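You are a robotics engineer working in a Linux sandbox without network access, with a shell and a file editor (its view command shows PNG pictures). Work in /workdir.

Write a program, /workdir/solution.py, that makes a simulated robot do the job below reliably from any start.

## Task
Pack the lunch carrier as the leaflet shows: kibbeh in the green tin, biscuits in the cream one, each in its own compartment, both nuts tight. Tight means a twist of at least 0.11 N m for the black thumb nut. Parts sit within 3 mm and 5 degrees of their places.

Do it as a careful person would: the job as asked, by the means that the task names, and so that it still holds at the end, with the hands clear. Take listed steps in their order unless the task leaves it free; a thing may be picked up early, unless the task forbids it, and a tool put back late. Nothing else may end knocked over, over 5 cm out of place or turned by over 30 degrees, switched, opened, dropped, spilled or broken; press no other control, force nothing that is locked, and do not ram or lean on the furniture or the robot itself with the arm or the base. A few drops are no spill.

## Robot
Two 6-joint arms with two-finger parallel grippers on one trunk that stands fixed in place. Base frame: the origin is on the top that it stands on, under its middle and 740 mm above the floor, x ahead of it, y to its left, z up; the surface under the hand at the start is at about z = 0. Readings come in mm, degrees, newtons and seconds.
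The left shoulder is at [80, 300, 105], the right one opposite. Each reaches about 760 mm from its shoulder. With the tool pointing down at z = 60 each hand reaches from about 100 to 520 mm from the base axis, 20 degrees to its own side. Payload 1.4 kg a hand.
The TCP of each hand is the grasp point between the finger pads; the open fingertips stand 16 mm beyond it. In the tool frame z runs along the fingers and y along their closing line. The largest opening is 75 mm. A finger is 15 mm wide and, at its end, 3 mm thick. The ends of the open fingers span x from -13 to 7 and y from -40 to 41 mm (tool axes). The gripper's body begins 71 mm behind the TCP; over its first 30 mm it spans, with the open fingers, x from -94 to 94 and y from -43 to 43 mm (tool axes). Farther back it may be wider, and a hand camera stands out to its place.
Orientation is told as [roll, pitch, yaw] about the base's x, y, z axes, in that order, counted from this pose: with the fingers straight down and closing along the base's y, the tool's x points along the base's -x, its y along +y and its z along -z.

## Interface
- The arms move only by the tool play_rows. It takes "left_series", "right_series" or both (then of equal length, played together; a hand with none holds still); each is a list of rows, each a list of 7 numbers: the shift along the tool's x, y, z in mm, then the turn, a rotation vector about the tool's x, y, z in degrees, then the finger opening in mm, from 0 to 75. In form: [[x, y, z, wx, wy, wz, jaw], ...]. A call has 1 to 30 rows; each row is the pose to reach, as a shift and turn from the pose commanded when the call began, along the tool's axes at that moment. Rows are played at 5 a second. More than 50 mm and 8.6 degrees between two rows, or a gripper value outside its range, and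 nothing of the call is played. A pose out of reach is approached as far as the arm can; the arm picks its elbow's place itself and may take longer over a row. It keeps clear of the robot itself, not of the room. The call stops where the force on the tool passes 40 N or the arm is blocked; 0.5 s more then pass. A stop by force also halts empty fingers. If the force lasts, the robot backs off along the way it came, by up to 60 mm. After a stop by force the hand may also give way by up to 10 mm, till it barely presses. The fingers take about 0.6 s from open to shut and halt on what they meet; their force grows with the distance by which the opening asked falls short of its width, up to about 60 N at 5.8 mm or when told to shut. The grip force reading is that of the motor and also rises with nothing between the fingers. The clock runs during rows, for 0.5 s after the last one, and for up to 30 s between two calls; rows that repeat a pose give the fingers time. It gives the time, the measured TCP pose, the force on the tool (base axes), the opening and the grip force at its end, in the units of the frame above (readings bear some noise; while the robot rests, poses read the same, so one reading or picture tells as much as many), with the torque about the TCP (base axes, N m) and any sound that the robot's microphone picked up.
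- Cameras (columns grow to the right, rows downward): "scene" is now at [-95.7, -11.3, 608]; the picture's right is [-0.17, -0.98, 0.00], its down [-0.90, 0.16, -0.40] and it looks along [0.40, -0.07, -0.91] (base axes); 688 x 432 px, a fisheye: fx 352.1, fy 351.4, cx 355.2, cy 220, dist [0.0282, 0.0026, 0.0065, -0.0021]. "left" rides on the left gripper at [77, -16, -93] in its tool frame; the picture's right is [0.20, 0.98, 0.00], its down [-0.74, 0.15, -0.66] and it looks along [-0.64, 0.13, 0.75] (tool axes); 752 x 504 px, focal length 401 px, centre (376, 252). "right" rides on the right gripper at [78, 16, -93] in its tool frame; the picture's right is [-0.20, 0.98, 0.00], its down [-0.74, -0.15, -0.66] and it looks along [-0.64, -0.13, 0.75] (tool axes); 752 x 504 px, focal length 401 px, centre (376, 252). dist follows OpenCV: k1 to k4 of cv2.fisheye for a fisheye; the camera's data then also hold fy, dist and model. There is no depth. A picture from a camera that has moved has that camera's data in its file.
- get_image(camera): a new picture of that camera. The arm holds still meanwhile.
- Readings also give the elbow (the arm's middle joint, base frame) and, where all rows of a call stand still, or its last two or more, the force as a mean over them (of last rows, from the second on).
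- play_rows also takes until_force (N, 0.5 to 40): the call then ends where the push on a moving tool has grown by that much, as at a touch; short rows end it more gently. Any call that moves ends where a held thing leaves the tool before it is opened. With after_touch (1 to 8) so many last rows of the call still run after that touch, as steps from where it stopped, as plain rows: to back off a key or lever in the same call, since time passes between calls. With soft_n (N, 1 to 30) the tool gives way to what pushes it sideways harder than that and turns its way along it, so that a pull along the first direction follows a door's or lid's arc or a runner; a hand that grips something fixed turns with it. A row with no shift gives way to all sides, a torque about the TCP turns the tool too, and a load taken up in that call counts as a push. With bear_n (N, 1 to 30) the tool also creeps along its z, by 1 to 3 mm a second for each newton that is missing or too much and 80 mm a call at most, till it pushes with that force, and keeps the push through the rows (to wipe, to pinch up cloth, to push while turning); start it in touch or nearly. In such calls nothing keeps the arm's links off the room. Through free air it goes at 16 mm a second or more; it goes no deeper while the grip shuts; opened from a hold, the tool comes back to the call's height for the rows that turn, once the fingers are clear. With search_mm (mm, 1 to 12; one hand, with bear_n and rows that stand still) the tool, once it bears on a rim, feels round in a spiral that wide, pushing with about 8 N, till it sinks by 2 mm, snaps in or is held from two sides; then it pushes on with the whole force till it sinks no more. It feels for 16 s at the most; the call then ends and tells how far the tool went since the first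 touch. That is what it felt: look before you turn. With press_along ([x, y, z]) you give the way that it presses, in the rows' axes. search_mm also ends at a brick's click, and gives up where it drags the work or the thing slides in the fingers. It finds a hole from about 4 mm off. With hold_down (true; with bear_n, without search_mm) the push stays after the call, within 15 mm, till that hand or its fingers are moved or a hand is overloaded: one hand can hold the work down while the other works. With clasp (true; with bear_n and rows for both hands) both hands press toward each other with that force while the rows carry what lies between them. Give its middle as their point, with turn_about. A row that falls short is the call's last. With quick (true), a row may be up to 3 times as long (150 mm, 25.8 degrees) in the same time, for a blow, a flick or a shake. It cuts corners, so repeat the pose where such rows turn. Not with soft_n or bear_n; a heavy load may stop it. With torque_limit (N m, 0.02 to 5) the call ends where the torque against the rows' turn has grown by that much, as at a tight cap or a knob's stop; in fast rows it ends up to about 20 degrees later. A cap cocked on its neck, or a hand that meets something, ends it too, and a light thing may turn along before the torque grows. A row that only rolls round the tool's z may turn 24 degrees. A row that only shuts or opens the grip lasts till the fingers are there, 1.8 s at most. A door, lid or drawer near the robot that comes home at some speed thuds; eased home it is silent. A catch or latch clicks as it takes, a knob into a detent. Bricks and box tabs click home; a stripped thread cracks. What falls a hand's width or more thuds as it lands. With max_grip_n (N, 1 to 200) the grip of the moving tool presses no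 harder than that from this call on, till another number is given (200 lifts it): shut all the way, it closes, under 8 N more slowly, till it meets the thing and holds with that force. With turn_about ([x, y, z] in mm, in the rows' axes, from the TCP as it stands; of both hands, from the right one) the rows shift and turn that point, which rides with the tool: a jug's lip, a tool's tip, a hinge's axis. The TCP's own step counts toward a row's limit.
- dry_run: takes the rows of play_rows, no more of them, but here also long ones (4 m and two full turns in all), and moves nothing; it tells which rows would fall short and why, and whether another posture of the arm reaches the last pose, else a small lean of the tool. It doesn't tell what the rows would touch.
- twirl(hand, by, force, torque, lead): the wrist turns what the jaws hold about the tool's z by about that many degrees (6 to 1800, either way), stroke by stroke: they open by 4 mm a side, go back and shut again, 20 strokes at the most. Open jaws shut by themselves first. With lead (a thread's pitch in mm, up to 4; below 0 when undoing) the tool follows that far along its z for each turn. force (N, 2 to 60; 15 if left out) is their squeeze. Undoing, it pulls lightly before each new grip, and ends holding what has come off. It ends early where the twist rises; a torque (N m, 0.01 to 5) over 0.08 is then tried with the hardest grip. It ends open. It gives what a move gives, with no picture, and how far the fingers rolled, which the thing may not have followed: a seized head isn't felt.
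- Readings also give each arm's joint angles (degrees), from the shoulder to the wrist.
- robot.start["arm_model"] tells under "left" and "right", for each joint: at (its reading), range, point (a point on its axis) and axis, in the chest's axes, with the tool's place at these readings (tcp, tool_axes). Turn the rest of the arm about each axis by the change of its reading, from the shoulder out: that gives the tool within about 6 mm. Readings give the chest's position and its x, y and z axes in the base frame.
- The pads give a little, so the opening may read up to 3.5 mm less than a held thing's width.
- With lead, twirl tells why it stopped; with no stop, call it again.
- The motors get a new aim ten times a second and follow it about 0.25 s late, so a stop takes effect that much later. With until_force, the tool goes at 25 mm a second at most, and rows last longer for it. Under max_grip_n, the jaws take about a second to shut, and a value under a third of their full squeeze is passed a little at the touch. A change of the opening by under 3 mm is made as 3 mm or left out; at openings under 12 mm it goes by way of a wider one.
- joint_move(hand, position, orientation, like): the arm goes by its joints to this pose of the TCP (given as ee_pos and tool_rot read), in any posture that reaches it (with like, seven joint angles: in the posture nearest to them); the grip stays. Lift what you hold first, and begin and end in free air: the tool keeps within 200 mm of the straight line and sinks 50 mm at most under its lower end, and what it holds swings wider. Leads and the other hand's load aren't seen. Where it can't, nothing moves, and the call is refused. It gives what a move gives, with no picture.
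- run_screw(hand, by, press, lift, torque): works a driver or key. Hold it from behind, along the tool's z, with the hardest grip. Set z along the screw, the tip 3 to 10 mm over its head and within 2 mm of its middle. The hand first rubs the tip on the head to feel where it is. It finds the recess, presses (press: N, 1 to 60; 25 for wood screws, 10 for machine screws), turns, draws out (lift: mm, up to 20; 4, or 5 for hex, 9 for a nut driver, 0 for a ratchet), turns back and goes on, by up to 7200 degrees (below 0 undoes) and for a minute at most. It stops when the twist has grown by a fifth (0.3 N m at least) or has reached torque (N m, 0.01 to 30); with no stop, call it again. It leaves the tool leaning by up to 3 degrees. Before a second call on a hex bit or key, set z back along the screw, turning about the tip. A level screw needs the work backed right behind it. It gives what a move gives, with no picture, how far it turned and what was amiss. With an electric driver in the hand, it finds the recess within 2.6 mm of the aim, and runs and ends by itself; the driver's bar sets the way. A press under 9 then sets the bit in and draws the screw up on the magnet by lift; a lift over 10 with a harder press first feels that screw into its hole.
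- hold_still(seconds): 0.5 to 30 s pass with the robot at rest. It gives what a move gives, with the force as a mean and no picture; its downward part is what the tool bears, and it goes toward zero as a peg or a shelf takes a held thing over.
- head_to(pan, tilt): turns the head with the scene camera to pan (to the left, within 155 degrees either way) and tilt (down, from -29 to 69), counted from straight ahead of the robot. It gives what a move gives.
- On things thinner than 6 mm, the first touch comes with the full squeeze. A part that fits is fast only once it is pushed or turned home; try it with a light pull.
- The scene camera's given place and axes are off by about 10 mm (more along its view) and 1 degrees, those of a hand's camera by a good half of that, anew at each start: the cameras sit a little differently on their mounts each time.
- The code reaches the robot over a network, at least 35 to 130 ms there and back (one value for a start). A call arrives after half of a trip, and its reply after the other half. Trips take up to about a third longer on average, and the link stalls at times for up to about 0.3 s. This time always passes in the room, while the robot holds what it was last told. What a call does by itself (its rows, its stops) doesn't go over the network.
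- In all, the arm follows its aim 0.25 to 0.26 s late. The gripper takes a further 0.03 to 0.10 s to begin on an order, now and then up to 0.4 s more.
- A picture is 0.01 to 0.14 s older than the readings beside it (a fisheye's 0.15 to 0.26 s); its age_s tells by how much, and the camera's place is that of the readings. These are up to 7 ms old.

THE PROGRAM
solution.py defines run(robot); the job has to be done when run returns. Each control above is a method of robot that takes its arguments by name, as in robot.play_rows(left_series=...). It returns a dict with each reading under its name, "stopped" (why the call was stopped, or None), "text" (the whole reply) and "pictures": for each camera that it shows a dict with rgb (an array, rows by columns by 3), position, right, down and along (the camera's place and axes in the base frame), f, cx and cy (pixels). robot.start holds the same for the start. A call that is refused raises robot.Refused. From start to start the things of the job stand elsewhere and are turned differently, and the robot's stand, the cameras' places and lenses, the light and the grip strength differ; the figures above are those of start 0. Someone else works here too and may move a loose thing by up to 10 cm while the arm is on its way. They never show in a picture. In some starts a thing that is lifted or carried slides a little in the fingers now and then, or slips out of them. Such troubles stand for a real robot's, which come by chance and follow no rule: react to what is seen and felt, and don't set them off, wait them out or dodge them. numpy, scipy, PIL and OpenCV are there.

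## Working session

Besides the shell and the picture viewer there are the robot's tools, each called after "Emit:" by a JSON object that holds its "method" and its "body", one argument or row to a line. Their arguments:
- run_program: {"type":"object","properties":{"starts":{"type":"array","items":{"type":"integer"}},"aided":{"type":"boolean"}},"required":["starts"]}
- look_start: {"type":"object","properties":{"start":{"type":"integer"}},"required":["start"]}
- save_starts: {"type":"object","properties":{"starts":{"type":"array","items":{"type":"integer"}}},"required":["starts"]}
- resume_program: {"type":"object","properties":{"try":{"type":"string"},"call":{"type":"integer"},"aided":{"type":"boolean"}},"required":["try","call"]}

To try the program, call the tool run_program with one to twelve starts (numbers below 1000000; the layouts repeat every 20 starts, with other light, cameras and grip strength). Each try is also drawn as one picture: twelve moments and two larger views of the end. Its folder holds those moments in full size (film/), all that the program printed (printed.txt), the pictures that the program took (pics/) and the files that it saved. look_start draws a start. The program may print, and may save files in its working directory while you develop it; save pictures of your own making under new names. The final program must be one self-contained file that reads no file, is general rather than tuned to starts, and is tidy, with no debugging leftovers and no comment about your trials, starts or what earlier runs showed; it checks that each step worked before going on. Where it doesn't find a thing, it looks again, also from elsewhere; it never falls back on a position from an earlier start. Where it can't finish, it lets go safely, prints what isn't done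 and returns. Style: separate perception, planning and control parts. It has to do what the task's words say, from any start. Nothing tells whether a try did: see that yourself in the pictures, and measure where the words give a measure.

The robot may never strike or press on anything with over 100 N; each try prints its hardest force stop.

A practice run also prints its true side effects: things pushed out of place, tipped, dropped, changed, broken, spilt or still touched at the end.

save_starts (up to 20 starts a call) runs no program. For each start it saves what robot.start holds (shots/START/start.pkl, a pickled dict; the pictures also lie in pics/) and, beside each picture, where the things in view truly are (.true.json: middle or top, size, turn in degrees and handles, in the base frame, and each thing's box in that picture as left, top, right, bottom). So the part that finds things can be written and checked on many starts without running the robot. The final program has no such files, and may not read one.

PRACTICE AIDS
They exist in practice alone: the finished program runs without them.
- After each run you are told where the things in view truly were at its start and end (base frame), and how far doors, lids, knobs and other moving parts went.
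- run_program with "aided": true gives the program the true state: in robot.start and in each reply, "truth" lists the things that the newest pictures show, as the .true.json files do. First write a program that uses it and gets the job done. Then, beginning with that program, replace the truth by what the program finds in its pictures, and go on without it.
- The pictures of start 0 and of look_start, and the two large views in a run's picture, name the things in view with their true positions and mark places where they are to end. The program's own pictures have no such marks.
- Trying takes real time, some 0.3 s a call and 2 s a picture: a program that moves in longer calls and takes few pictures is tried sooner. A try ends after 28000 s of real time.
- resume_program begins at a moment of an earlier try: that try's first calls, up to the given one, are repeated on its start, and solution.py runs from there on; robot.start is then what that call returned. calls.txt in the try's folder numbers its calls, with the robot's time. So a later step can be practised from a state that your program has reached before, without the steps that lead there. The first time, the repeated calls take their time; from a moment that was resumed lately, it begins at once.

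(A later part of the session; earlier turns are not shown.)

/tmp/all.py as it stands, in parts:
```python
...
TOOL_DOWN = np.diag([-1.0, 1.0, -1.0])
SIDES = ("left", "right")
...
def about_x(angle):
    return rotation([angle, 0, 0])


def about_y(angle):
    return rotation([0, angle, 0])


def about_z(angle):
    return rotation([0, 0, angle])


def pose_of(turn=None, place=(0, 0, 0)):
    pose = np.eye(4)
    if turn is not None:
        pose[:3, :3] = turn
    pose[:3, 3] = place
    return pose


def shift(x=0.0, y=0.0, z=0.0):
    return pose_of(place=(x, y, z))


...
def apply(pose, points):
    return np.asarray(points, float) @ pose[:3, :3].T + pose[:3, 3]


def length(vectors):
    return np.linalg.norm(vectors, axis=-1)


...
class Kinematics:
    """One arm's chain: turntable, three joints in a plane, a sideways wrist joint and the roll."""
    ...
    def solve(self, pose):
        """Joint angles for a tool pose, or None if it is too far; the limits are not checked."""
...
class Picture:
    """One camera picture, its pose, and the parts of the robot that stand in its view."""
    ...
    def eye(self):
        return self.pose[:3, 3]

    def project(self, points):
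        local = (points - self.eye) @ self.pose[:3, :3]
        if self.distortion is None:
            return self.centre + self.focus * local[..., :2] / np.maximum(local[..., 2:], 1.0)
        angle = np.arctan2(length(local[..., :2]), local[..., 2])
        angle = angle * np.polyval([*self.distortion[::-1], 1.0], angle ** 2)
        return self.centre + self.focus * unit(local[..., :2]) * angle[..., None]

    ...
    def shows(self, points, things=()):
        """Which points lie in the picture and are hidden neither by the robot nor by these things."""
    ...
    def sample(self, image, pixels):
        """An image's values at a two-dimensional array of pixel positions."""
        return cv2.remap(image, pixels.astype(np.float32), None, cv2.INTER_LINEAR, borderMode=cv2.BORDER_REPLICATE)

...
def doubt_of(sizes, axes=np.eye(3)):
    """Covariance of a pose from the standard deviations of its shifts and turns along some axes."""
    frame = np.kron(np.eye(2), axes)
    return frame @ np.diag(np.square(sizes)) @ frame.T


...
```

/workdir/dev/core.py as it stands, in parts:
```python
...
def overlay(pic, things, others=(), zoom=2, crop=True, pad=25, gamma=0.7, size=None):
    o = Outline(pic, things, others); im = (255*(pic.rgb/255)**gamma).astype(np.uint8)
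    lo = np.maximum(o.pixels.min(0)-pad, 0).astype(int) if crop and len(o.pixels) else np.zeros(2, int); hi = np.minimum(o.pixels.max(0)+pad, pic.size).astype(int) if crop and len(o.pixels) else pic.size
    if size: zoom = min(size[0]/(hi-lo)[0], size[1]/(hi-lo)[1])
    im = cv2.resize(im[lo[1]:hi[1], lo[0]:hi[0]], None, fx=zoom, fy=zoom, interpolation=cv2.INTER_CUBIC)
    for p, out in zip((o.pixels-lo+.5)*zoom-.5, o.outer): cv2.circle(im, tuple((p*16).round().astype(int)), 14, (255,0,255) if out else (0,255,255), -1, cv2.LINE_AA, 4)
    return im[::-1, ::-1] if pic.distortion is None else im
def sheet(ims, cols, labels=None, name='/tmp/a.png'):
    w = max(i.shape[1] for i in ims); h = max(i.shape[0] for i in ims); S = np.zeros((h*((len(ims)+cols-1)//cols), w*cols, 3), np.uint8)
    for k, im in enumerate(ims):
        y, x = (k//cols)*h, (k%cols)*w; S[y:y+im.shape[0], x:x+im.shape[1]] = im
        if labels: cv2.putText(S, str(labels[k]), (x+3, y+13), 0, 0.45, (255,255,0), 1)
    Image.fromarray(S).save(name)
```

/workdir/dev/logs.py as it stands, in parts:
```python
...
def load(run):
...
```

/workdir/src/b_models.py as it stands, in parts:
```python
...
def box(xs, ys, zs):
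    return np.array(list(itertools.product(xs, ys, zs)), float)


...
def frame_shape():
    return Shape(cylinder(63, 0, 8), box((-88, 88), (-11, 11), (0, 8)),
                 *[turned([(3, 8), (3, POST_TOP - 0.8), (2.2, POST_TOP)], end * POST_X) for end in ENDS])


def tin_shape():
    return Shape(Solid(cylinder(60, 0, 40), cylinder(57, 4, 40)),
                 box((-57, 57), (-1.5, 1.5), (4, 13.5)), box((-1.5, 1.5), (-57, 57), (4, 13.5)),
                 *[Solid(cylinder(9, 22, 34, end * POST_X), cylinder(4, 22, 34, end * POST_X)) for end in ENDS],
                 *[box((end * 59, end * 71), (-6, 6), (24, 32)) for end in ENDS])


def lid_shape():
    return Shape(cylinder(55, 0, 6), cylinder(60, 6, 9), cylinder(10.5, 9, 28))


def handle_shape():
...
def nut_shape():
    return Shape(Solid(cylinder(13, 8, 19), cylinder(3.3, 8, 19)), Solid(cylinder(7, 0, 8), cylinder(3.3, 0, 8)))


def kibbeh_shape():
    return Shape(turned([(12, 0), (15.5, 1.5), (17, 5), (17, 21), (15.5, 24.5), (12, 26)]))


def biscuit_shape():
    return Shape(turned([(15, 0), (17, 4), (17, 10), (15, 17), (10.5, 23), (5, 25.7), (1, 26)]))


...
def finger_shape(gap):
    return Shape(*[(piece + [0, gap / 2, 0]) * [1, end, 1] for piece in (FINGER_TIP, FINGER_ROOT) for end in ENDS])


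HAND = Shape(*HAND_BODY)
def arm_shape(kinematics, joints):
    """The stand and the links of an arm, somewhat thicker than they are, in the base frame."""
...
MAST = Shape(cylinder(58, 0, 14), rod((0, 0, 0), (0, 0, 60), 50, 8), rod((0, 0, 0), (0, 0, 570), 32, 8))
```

```bash
cd /workdir
cat >> src/b_models.py <<'E'


def disc_points(radii, z):
    return np.array([(radius * np.cos(angle), radius * np.sin(angle), z)
                     for radius in radii for angle in np.radians(np.arange(0, 360, 30))])


@dataclass(eq=False)
class Kind:
    """What a sort of thing looks like.

    tint is its colour against the table's wood, as logarithms of brightness, red over green and green
    over blue; patch holds points that show this colour, and spot the radii within which and beyond
    which it is seen and not seen from above. turns are the yaws at which it looks the same.
    """
    name: str
    count: int
    shape: Shape
    tint: tuple
    leeway: tuple
    patch: np.ndarray
    spot: tuple
    turns: tuple = tuple(range(0, 360, 15))
    tilts: tuple = (0,)

    @property
    def round(self):
        return len(self.turns) > 2

    @property
    def small(self):
        return self.shape.radius < 40


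FRAME = Kind("frame", 1, frame_shape(), (0.08, -0.21, -0.31), (0.3, 0.08, 0.08), disc_points((20, 45), 8), (52, 75), (0, 180))
GREEN_TIN = Kind("green tin", 1, tin_shape(), (-0.7, -1.3, 0.05), (0.6, 0.5, 0.25), disc_points((20, 45), 28), (52, 85), (0, 180))
CREAM_TIN = Kind("cream tin", 1, GREEN_TIN.shape, (0.1, -0.17, -0.02), (0.6, 0.045, 0.1), GREEN_TIN.patch, (52, 85), (0, 180))
LID = Kind("lid", 1, lid_shape(), (-0.3, -0.16, -0.24), (0.45, 0.07, 0.09), disc_points((35, 50), 9), (50, 70))
HANDLE = Kind("handle", 1, handle_shape(), (-0.05, 0.35, 0.4), (0.4, 0.2, 0.3), box((-16, -8, 0, 8, 16), (-2, 2), [46]), (7, 30), (0, 180))
KIBBEH = Kind("kibbeh", 4, kibbeh_shape(), (-0.85, 0.4, 0.05), (0.35, 0.13, 0.2), disc_points((4, 8), 13), (13, 28), tilts=(0, 90))
BISCUIT = Kind("biscuit", 4, biscuit_shape(), (0.55, -0.13, -0.03), (0.17, 0.08, 0.16), disc_points((4, 8), 13), (11, 26))
NUT = Kind("nut", 2, nut_shape(), (-1.9, -0.24, -0.43), (0.55, 0.17, 0.2), disc_points((4, 7), 12), (9, 22), tilts=(0, 90, 180))
KINDS = (FRAME, GREEN_TIN, CREAM_TIN, LID, HANDLE, KIBBEH, BISCUIT, NUT)


@dataclass(eq=False)
class Thing:
    kind: Kind
    pose: np.ndarray
    doubt: np.ndarray = None

    @property
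    def shape(self):
        return self.kind.shape

    @property
    def middle(self):
        return apply(self.pose, self.shape.middle)

    @property
    def bottom(self):
        return float(apply(self.pose, self.shape.corners)[:, 2].min())
E
cat > src/d_survey.py <<'E'


# ======================================================================================
# Perception: finding things on the table
# ======================================================================================

def tint_of(colours):
    logs = np.log(colours + 4)
    return np.stack([logs[..., 1], logs[..., 0] - logs[..., 1], logs[..., 1] - logs[..., 2]], -1)


def disc(radius):
    cells = np.arange(-int(radius / Overhead.CELL), int(radius / Overhead.CELL) + 1) * Overhead.CELL
    return (np.hypot(*np.meshgrid(cells, cells)) <= radius).astype(np.uint8)


class Overhead:
    """A picture redrawn as a map of the table: rows run along x, columns along y."""

    CELL = 3.0
    PLACES = np.stack(np.meshgrid(np.arange(-130, 640, CELL), np.arange(-690, 690, CELL), indexing="ij"), -1)

    def __init__(self, picture):
        self.picture = picture
        self.seen = self.shown(12)
        self.seen &= length(self.points(0) - picture.eye) < 4.0 * picture.eye[2]
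        tints = tint_of(self.colours(0))
        warm = self.seen & (tints[..., 1] > 0) & (tints[..., 1] < 0.35) & (tints[..., 2] > 0.2)
        self.wood = np.median(tints[warm], 0) if warm.any() else np.array([4.9, 0.19, 0.36])
        self.tints = cv2.blur(tints - self.wood, (2, 2))
        self.wooden = self.seen & np.all(np.abs(self.tints - [0, 0, -0.02]) < [0.75, 0.15, 0.16], -1)

    def points(self, height):
        return np.dstack([self.PLACES, np.full(self.PLACES.shape[:2], height)])

    def shown(self, height, things=()):
        return self.picture.shows(self.points(height).reshape(-1, 3), things).reshape(self.PLACES.shape[:2])

    def colours(self, height):
        return self.picture.sample(self.picture.rgb, self.picture.project(self.points(height)))

    def mean_over(self, values, kernel):
        """The mean of the values that are in view, under a kernel around each cell."""
        kernel = kernel.astype(np.float32)
        total, area = (cv2.filter2D((layer * self.seen).astype(np.float32), -1, kernel) for layer in (values, 1.0))
        return total / np.maximum(area, 0.4 * kernel.sum())

    def candidates(self, kind):
        """Places where the kind's colour stands out amid wood, the clearest first."""
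        tints = tint_of(self.colours(kind.patch[0, 2] + 4)) - self.wood
        likeness = np.exp(-0.5 * length((tints - kind.tint) / kind.leeway) ** 2)
        inner, outer = kind.spot
        ring = disc(outer + 12)
        ring -= np.pad(disc(outer), (len(ring) - len(disc(outer))) // 2)
        scores = self.mean_over(likeness, disc(inner)) - self.mean_over(likeness, ring)
        scores *= np.clip(self.mean_over(self.wooden, ring) / 0.4, 0, 1) * self.seen
        peaks = (scores > 0.06) & (scores >= cv2.dilate(scores, disc(outer)))
        order = np.argsort(-scores[peaks])
        return list(zip(self.PLACES[peaks][order], scores[peaks][order]))
E
cat > dev/dataset.py <<'E'
exec(open('/workdir/dev/core.py').read())
def rd(o,s): a=o[s+'_tool_rot']; return pose_of(about_z(a[2])@about_y(a[1])@about_x(a[0])@TOOL_DOWN,o[s+'_ee_pos'])
def blockers(o):
    out=[(MAST,np.eye(4))]
    for s in SIDES:
        k=Kinematics(s); T=rd(o,s); out+=[(arm_shape(k,k.solve(T)),np.eye(4)),(HAND,T),(finger_shape(75),T)]
    return out
TN={'frame':'frame','green tin':'enamel','cream tin':'enamel','lid':'lid','handle':'handle','kibbeh':'kibbeh','biscuit':'biscuit','nut':'nut'}
def truth_of(kind,tr,pic=None):
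    ts=[t for t in tr if TN[kind.name] in t['name']]
    if 'tin' in kind.name:
        ts=sorted(ts,key=lambda t:t['centre'][0])
        if len(ts)==2: ts=[ts[kind.name!='green tin']]
        elif ts: ts=ts if (ts[0]['centre'][0]<330)==(kind.name=='green tin') else []
    return ts
def start_pics(ids):
    for s in ids:
        st=pickle.load(open(f'/workdir/shots/{s}/start.pkl','rb')); yield s,Picture(st['pictures']['scene'],None,blockers(st)),json.load(open(f'/workdir/shots/{s}/pics/000_scene.true.json'))['things']
E
cat > /tmp/t.py <<'E'
exec(open('/workdir/dev/dataset.py').read())
import collections
R=collections.defaultdict(lambda:[[],[],[]]); t0=time.time()
for s,pic,tr in start_pics(range(60)):
    O=Overhead(pic)
    for kind in KINDS:
        C=O.candidates(kind); ts=truth_of(kind,tr); P=np.array([t['centre'] for t in ts],float).reshape(-1,3)
        vis=[pic.shows(p+disc_points([kind.spot[0]],0)).mean()>.8 for p in P]
        for p,v in zip(P,vis):
            if not v: continue
            d=[length(c-p[:2]) for c,_ in C]; i=int(np.argmin(d)) if d else 0
            R[kind.name][0].append((C[i][1],s) if d and d[i]<45 else (0,s)); R[kind.name][2].append(d[i] if d and d[i]<45 else 0)
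        R[kind.name][1]+=[(sc,s,*c) for c,sc in C if not len(P) or length(P[:,:2]-c).min()>45]
print((time.time()-t0)/60)
for k,(T,F,d) in R.items():
    print(k,len(T),'true low',[(round(float(a),2),b) for a,b in sorted(T)[:6]],'med',np.median([a for a,b in T]).round(2),'dist',np.percentile(d,[50,95,100]),'| false',len(F),[(round(float(a),2),b,int(x),int(y)) for a,b,x,y in sorted(F)[::-1][:4]])
E
python /tmp/t.py
```

```text
0.4887753883997599
frame 20 true low [(0.64, 29), (0.71, 24), (0.72, 18), (0.76, 8), (0.79, 44), (0.8, 47)] med 0.86 dist [12.04 27.31 27.66] | false 417 [(0.74, 18, -130, 456), (0.69, 42, -130, 72), (0.68, 9, -130, 51), (0.68, 9, -130, 504)]
green tin 7 true low [(0.59, 3), (0.64, 13), (0.68, 23), (0.7, 0), (0.71, 16), (0.75, 56)] med 0.7 dist [16.28 28.97 29.73] | false 6 [(0.22, 54, 251, 351), (0.13, 2, 305, 618), (0.12, 34, 263, 348), (0.11, 57, 218, 333)]
cream tin 19 true low [(0.6, 3), (0.6, 23), (0.62, 14), (0.64, 0), (0.66, 52), (0.66, 50)] med 0.66 dist [15.65 30.66 36.4 ] | false 213 [(0.54, 4, 449, 459), (0.38, 44, 194, 687), (0.37, 5, 29, -123), (0.37, 17, 200, 681)]
lid 11 true low [(0.33, 7), (0.35, 23), (0.38, 27), (0.4, 47), (0.57, 5), (0.63, 21)] med 0.63 dist [13.6  32.97 38.95] | false 606 [(0.76, 52, 293, 114), (0.75, 38, 341, 111), (0.72, 29, 296, 189), (0.69, 27, 260, -156)]
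handle 26 true low [(0.44, 4), (0.46, 57), (0.47, 10), (0.47, 28), (0.54, 23), (0.54, 58)] med 0.59 dist [21.74 31.97 33.3 ] | false 2692 [(0.33, 3, 152, -138), (0.27, 59, 464, -363), (0.26, 59, 134, 507), (0.2, 53, 278, -213)]
kibbeh 75 true low [(0.34, 27), (0.42, 47), (0.44, 21), (0.45, 39), (0.52, 49), (0.62, 9)] med 0.74 dist [14.21 25.66 35.85] | false 134 [(0.19, 40, 356, -429), (0.18, 58, 302, -354), (0.17, 27, 377, -621), (0.16, 11, 440, 477)]
biscuit 76 true low [(0.0, 5), (0.0, 11), (0.06, 5), (0.11, 16), (0.19, 31), (0.28, 51)] med 0.62 dist [15.08 26.68 34.99] | false 1276 [(0.83, 3, 341, 657), (0.73, 24, 188, 687), (0.72, 43, 173, 555), (0.72, 17, 188, 687)]
nut 55 true low [(0.0, 12), (0.0, 17), (0.17, 43), (0.21, 23), (0.36, 10), (0.41, 50)] med 0.71 dist [11.4  25.91 32.31] | false 230 [(0.75, 55, -64, 36), (0.71, 38, 122, 687), (0.67, 27, 605, -690), (0.64, 17, 116, -270)]
```

```bash
cd /workdir; sed -i 's/^MAST = .*/MAST = Shape(cylinder(58, 0, 14), rod((0, 0, 0), (-14, 0, 55), 48, 8), rod((0, 0, 0), (-150, 0, 570), 28, 8))/' src/b_models.py; python /tmp/t.py; cat > /tmp/t2.py <<'E'
exec(open('/workdir/dev/dataset.py').read())
ims=[]
L=logs.load('027'); o=L[0]['out']
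for l in L[1:6]:
    if 'left_ee_pos' in l['out']: o=l['out']
    if l['call']=='get_image':
        p=l['out']['pictures']['scene']; p['rgb']=logs.rgb(p); pic=Picture(p,None,blockers(o)); O=Overhead(pic)
        im=O.colours(0).astype(np.uint8); a=im.copy(); a[~O.seen]=a[~O.seen]//2+[100,0,100]; b=im.copy(); b[~O.wooden]//=4
        ims+=[cv2.resize(x[::-1,::-1],None,fx=1.6,fy=1.6) for x in (a,b)]
for s,pic,tr in start_pics([5]):
    O=Overhead(pic); im=O.colours(0).astype(np.uint8); a=im.copy(); a[~O.seen]=a[~O.seen]//2+[100,0,100]; b=im.copy(); b[~O.wooden]//=4
    ims+=[cv2.resize(x[::-1,::-1],None,fx=1.6,fy=1.6) for x in (a,b)]
sheet(ims,2)
E
python /tmp/t2.py
```

```text
0.5293865044911702
frame 60 true low [(0.43, 43), (0.47, 23), (0.69, 38), (0.69, 29), (0.73, 33), (0.74, 52)] med 0.87 dist [12.31 27.67 34.06] | false 521 [(0.71, 18, -130, 456), (0.68, 9, -130, 504), (0.68, 42, -130, 489), (0.68, 9, 638, -309)]
green tin 16 true low [(0.49, 47), (0.56, 33), (0.56, 53), (0.61, 3), (0.65, 13), (0.68, 51)] med 0.7 dist [14.45 28.78 29.73] | false 5 [(0.23, 54, 251, 351), (0.13, 2, 305, 618), (0.12, 34, 263, 348), (0.1, 57, 218, 333)]
cream tin 33 true low [(0.42, 39), (0.52, 19), (0.56, 11), (0.61, 27), (0.61, 14), (0.62, 47)] med 0.67 dist [17.2  32.97 36.4 ] | false 307 [(0.53, 4, 449, 459), (0.49, 5, 29, -123), (0.45, 5, -34, 150), (0.36, 44, 194, 687)]
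lid 49 true low [(0.0, 38), (0.15, 29), (0.22, 24), (0.3, 52), (0.36, 7), (0.39, 49)] med 0.69 dist [15.52 32.47 44.38] | false 721 [(0.83, 43, 194, 24), (0.82, 44, 443, -492), (0.74, 23, 185, 39), (0.71, 38, 338, 111)]
handle 51 true low [(0.29, 17), (0.37, 49), (0.38, 9), (0.38, 29), (0.39, 42), (0.39, 26)] med 0.55 dist [21.1  32.75 42.15] | false 3838 [(0.38, 15, 128, -33), (0.38, 1, 245, -120), (0.33, 3, 155, -141), (0.31, 15, 209, -42)]
kibbeh 238 true low [(0.32, 1), (0.33, 15), (0.36, 27), (0.42, 21), (0.42, 55), (0.42, 39)] med 0.76 dist [12.86 29.47 40.61] | false 154 [(0.2, 40, 356, -429), (0.19, 35, -103, 687), (0.17, 27, 377, -621), (0.17, 58, 302, -354)]
biscuit 237 true low [(0.0, 11), (0.07, 59), (0.08, 5), (0.09, 13), (0.1, 5), (0.16, 16)] med 0.71 dist [14.87 29.45 35.78] | false 2211 [(0.91, 3, 341, 657), (0.75, 24, 188, 687), (0.71, 44, 167, 687), (0.7, 17, 185, 687)]
nut 89 true low [(0.21, 43), (0.22, 23), (0.4, 10), (0.42, 50), (0.48, 30), (0.5, 28)] med 0.72 dist [11.4  25.04 32.31] | false 235 [(0.8, 14, 56, 24), (0.73, 4, 482, -222), (0.72, 38, 122, 687), (0.71, 24, 479, -222)]
```

View /tmp/a.png

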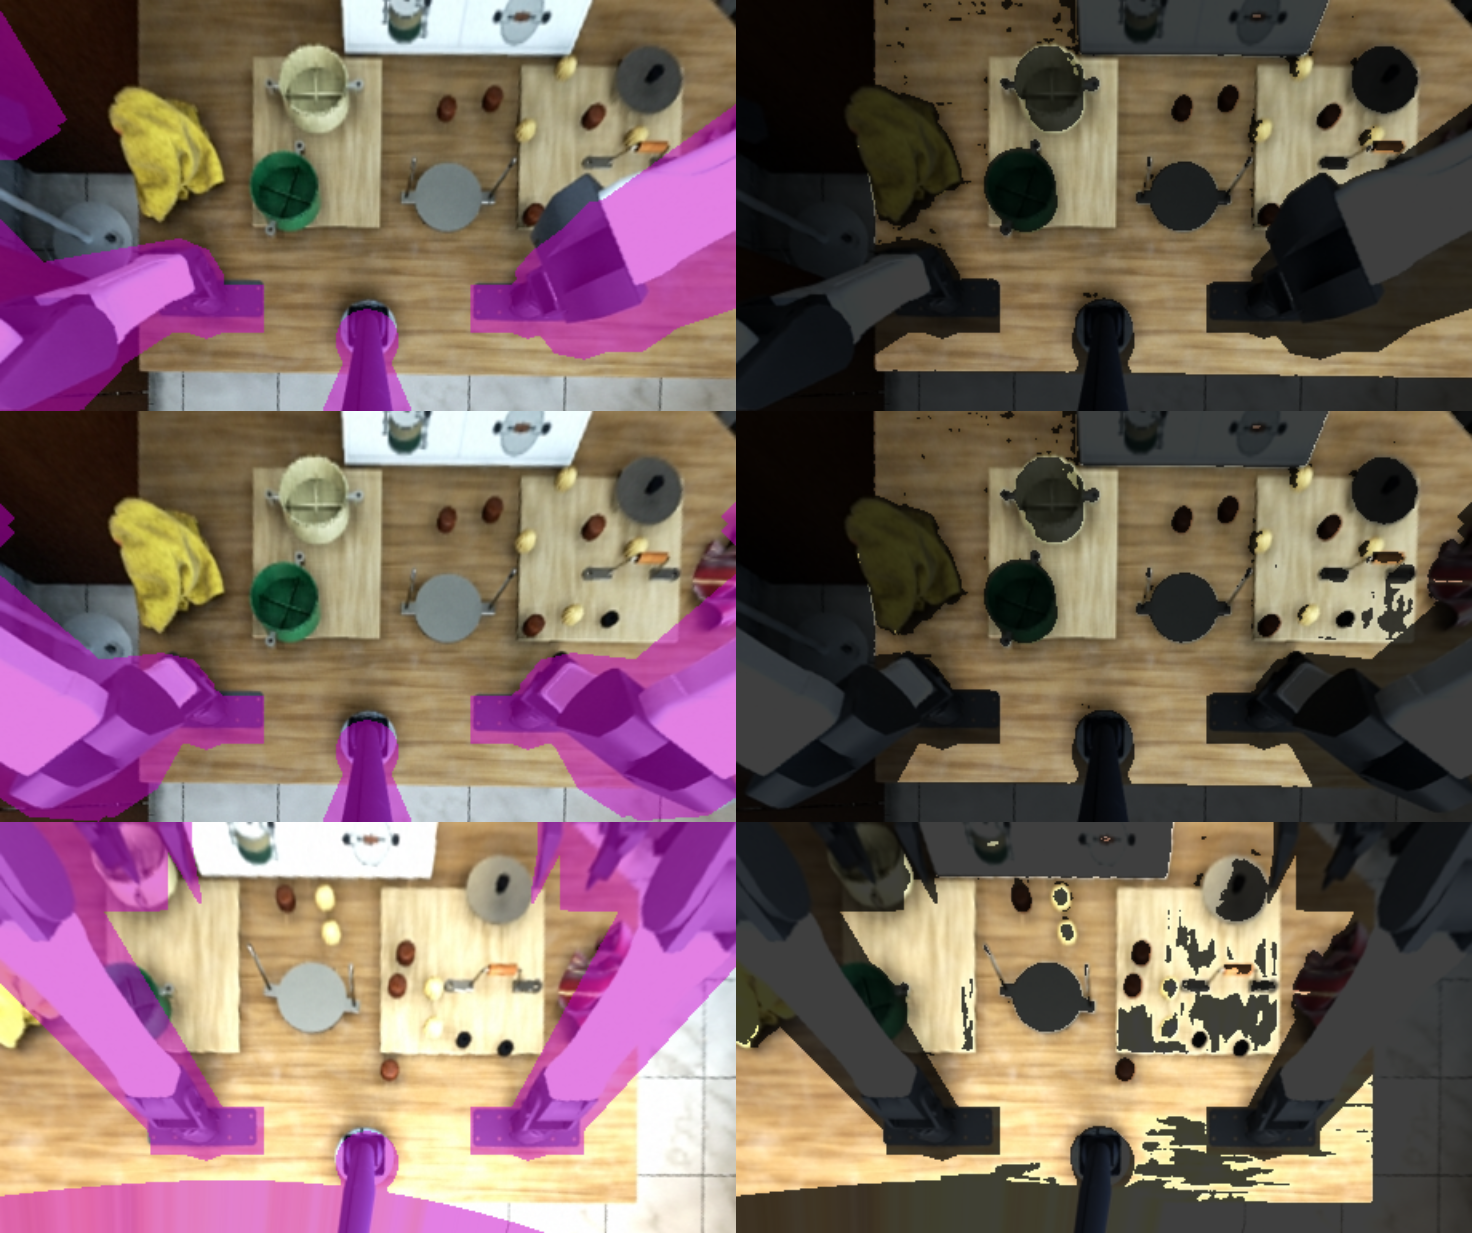

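```bash
cd /workdir; python - <<'E'
s=open('src/d_survey.py').read()
s=s.replace('''        self.tints = cv2.blur(tints - self.wood, (2, 2))
        self.wooden = self.seen & np.all(np.abs(self.tints - [0, 0, -0.02]) < [0.75, 0.15, 0.16], -1)
''','''        self.tints = cv2.blur(tints - self.wood, (2, 2))
        bleached = np.clip(self.tints[..., :1], 0, 0.6) * [0.15, -0.12, -0.12]
        self.wooden = self.seen & np.all(np.abs(self.tints - bleached) < [0.75, 0.14, 0.15], -1)
''')
s=s.replace('''        tints = tint_of(self.colours(kind.patch[0, 2] + 4)) - self.wood
        likeness = np.exp(-0.5 * length((tints - kind.tint) / kind.leeway) ** 2)
''','''        colours = self.colours(kind.patch[0, 2] + 4)
        likeness = self.likeness(kind, colours)
        if kind.small:
            ground = cv2.medianBlur(colours.astype(np.uint8), 27).astype(np.float32)
            likeness *= 1 - np.exp(-0.5 * length((tint_of(colours) - tint_of(ground)) / [0.15, 0.08, 0.07]) ** 2)
''')
s=s.replace('''    def candidates(self, kind):''','''    def likeness(self, kind, colours):
        return np.exp(-0.5 * length((tint_of(colours) - self.wood - kind.tint) / kind.leeway) ** 2)

    def candidates(self, kind):''')
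s+='''

def resting(kind, middle, tilt, yaw=0.0):
    """A thing of this kind with its middle above a point, lying on what is about a board's half height."""
    thing = Thing(kind, pose_of(about_z(yaw) @ about_y(tilt)))
    thing.pose = shift(*(np.append(middle[:2], 4 - thing.bottom + thing.middle[2]) - thing.middle)) @ thing.pose
    return thing
'''
open('src/d_survey.py','w').write(s)
s=open('src/b_models.py').read()
s=s.replace("(0.55, -0.13, -0.03), (0.17, 0.08, 0.16)","(0.5, -0.13, -0.03), (0.3, 0.1, 0.2)")
open('src/b_models.py','w').write(s)
E
cat > /tmp/t.py <<'E'
exec(open('/workdir/dev/dataset.py').read())
import collections
R=collections.defaultdict(list); t0=time.time()
for s,pic,tr in start_pics(range(int(sys.argv[1]),60,2)):
    O=Overhead(pic)
    for kind in KINDS:
        C=O.candidates(kind); ts=truth_of(kind,tr); P=np.array([t['centre'] for t in ts],float).reshape(-1,3)
        for c,sc in C[:kind.count+3]:
            d=length(P[:,:2]-c).min() if len(P) else 99
            near=[t['name'] for t in tr if length(np.array(t['centre'][:2])-c)<t['size'][0]/2+25 and 'board' not in t['name']]
            if d>45 and near: continue
            th=resting(kind,c,0); t1=time.time(); f=fit(pic,[th],doubt_of([5,5,4,1,1,1 if kind.round else 36]))
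            col=np.median(pic.sample(pic.rgb,pic.project(apply(th.pose,kind.patch))[None])[0],0)
            R[kind.name].append((d<45,s,sc,f.match[0],f.evidence[0],O.likeness(kind,col),*c,time.time()-t1))
pickle.dump(dict(R),open(f'/tmp/R{sys.argv[1]}.pkl','wb'))
E
python /tmp/t.py 0 & python /tmp/t.py 1; wait; cat > /tmp/t2.py <<'E'
import pickle, numpy as np
np.set_printoptions(suppress=True, precision=2, linewidth=200)
A=[pickle.load(open(f'/tmp/R{i}.pkl','rb')) for i in (0,1)]
for k in A[0]:
    R=np.array(A[0][k]+A[1][k]); T=R[R[:,0]>0]; F=R[R[:,0]==0]
    print(k,len(T),len(F),'time',R[:,-1].mean().round(2),*[(n,np.percentile(T[:,i],[1,5,50])) for n,i in (('score',2),('match',3),('ev',4),('like',5))])
    q=lambda X:X[:,2]*X[:,3]**2*X[:,5]
    print('   q true',np.percentile(q(T),[1,3,10,50]),'false',*[(x[[1,6,7]].astype(int).tolist(),x[2:6]) for x in F[np.argsort(-q(F))[:3]]])
E
python /tmp/t2.py
```

```text
Traceback (most recent call last):
  File "/tmp/t.py", line 10, in <module>
    near=[t['name'] for t in tr if length(np.array(t['centre'][:2])-c)<t['size'][0]/2+25 and 'board' not in t['name']]
                                                                       ~^^^^^^^^
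KeyError: 'size'
Traceback (most recent call last):
  File "/tmp/t.py", line 10, in <module>
    near=[t['name'] for t in tr if length(np.array(t['centre'][:2])-c)<t['size'][0]/2+25 and 'board' not in t['name']]
                                                                       ~^^^^^^^^
KeyError: 'size'
Traceback (most recent call last):
  File "/tmp/t2.py", line 3, in <module>
    A=[pickle.load(open(f'/tmp/R{i}.pkl','rb')) for i in (0,1)]
                   ~~~~^^^^^^^^^^^^^^^^^^^^^^^
FileNotFoundError: [Errno 2] No such file or directory: '/tmp/R0.pkl'
```

```bash
cd /workdir; sed -i "s/<t\['size'\]\[0\]\/2+25 and 'board' not in t\['name'\]/<t.get('size',[0])[0]\/2+25 and any(n in t['name'] for n in TN.values())/" /tmp/t.py; export OMP_NUM_THREADS=1 OPENBLAS_NUM_THREADS=1; time (python /tmp/t.py 0 & python /tmp/t.py 1; wait); python /tmp/t2.py
```

```text
frame 60 170 time 0.11 ('score', array([0.46, 0.69, 0.87])) ('match', array([0.68, 0.73, 0.8 ])) ('ev', array([50.24, 50.68, 54.03])) ('like', array([0.47, 0.72, 0.9 ]))
   q true [0.16 0.26 0.33 0.49] false ([18, -130, 456], array([ 0.71,  0.57, 26.85,  0.79])) ([49, -118, 549], array([ 0.47,  0.66, 25.89,  0.83])) ([33, -130, 240], array([ 0.64,  0.54, 23.7 ,  0.8 ]))
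green tin 41 0 time 0.13 ('score', array([0.14, 0.29, 0.67])) ('match', array([0.36, 0.39, 0.66])) ('ev', array([25.61, 30.41, 54.91])) ('like', array([0.09, 0.53, 0.85]))
   q true [0.   0.01 0.03 0.26] false
cream tin 53 76 time 0.13 ('score', array([0.19, 0.28, 0.66])) ('match', array([0.4 , 0.47, 0.67])) ('ev', array([12.7 , 16.97, 55.24])) ('like', array([0.28, 0.39, 0.9 ]))
   q true [0.02 0.02 0.07 0.26] false ([17, 200, 681], array([ 0.36,  0.39, 62.62,  0.48])) ([23, 248, 576], array([ 0.3 ,  0.33, 28.72,  0.61])) ([44, 194, 687], array([ 0.36,  0.35, 59.85,  0.42]))
lid 57 106 time 0.01 ('score', array([0.21, 0.3 , 0.67])) ('match', array([0.52, 0.57, 0.77])) ('ev', array([ 9.37, 14.67, 28.9 ])) ('like', array([0.14, 0.38, 0.8 ]))
   q true [0.02 0.03 0.07 0.31] false ([44, 443, -492], array([ 0.82,  0.55, 10.55,  0.95])) ([2, 482, -438], array([ 0.43,  0.47, 16.75,  0.66])) ([2, -121, -150], array([ 0.43,  0.48, 10.89,  0.62]))
handle 55 110 time 0.09 ('score', array([0.32, 0.38, 0.54])) ('match', array([0.43, 0.6 , 0.74])) ('ev', array([18.38, 20.35, 40.23])) ('like', array([0.13, 0.19, 0.42]))
   q true [0.02 0.02 0.04 0.12] false ([36, -100, -504], array([ 0.16,  0.55, 33.71,  0.27])) ([20, -34, 447], array([ 0.17,  0.55, 28.68,  0.25])) ([59, 134, 507], array([ 0.24,  0.42, 16.54,  0.28]))
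kibbeh 239 110 time 0.01 ('score', array([0.38, 0.56, 0.76])) ('match', array([0.73, 0.77, 0.93])) ('ev', array([6.11, 6.34, 7.  ])) ('like', array([0.17, 0.46, 0.92]))
   q true [0.04 0.12 0.34 0.58] false ([44, 308, -330], array([0.14, 0.69, 7.04, 0.18])) ([24, 323, -330], array([0.1 , 0.56, 6.77, 0.35])) ([42, 359, -294], array([0.11, 0.58, 6.64, 0.28]))
biscuit 222 116 time 0.01 ('score', array([0.54, 0.6 , 0.77])) ('match', array([0.45, 0.5 , 0.69])) ('ev', array([5.33, 5.76, 6.3 ])) ('like', array([0.59, 0.69, 0.91]))
   q true [0.1  0.14 0.18 0.32] false ([3, 341, 660], array([0.84, 0.7 , 2.91, 0.99])) ([23, 311, 663], array([0.62, 0.56, 5.25, 0.99])) ([31, 152, -498], array([0.71, 0.56, 2.58, 0.8 ]))
nut 103 133 time 0.01 ('score', array([0.21, 0.4 , 0.71])) ('match', array([0.63, 0.68, 0.81])) ('ev', array([2.62, 4.2 , 8.27])) ('like', array([0.15, 0.51, 0.88]))
   q true [0.03 0.05 0.19 0.38] false ([12, 110, -276], array([0.5 , 0.77, 2.17, 0.9 ])) ([14, 56, 24], array([0.8 , 0.59, 7.27, 0.83])) ([17, 116, -270], array([0.64, 0.56, 5.17, 0.95]))
real	0m52.410s
user	1m42.047s
sys	0m0.783s
```

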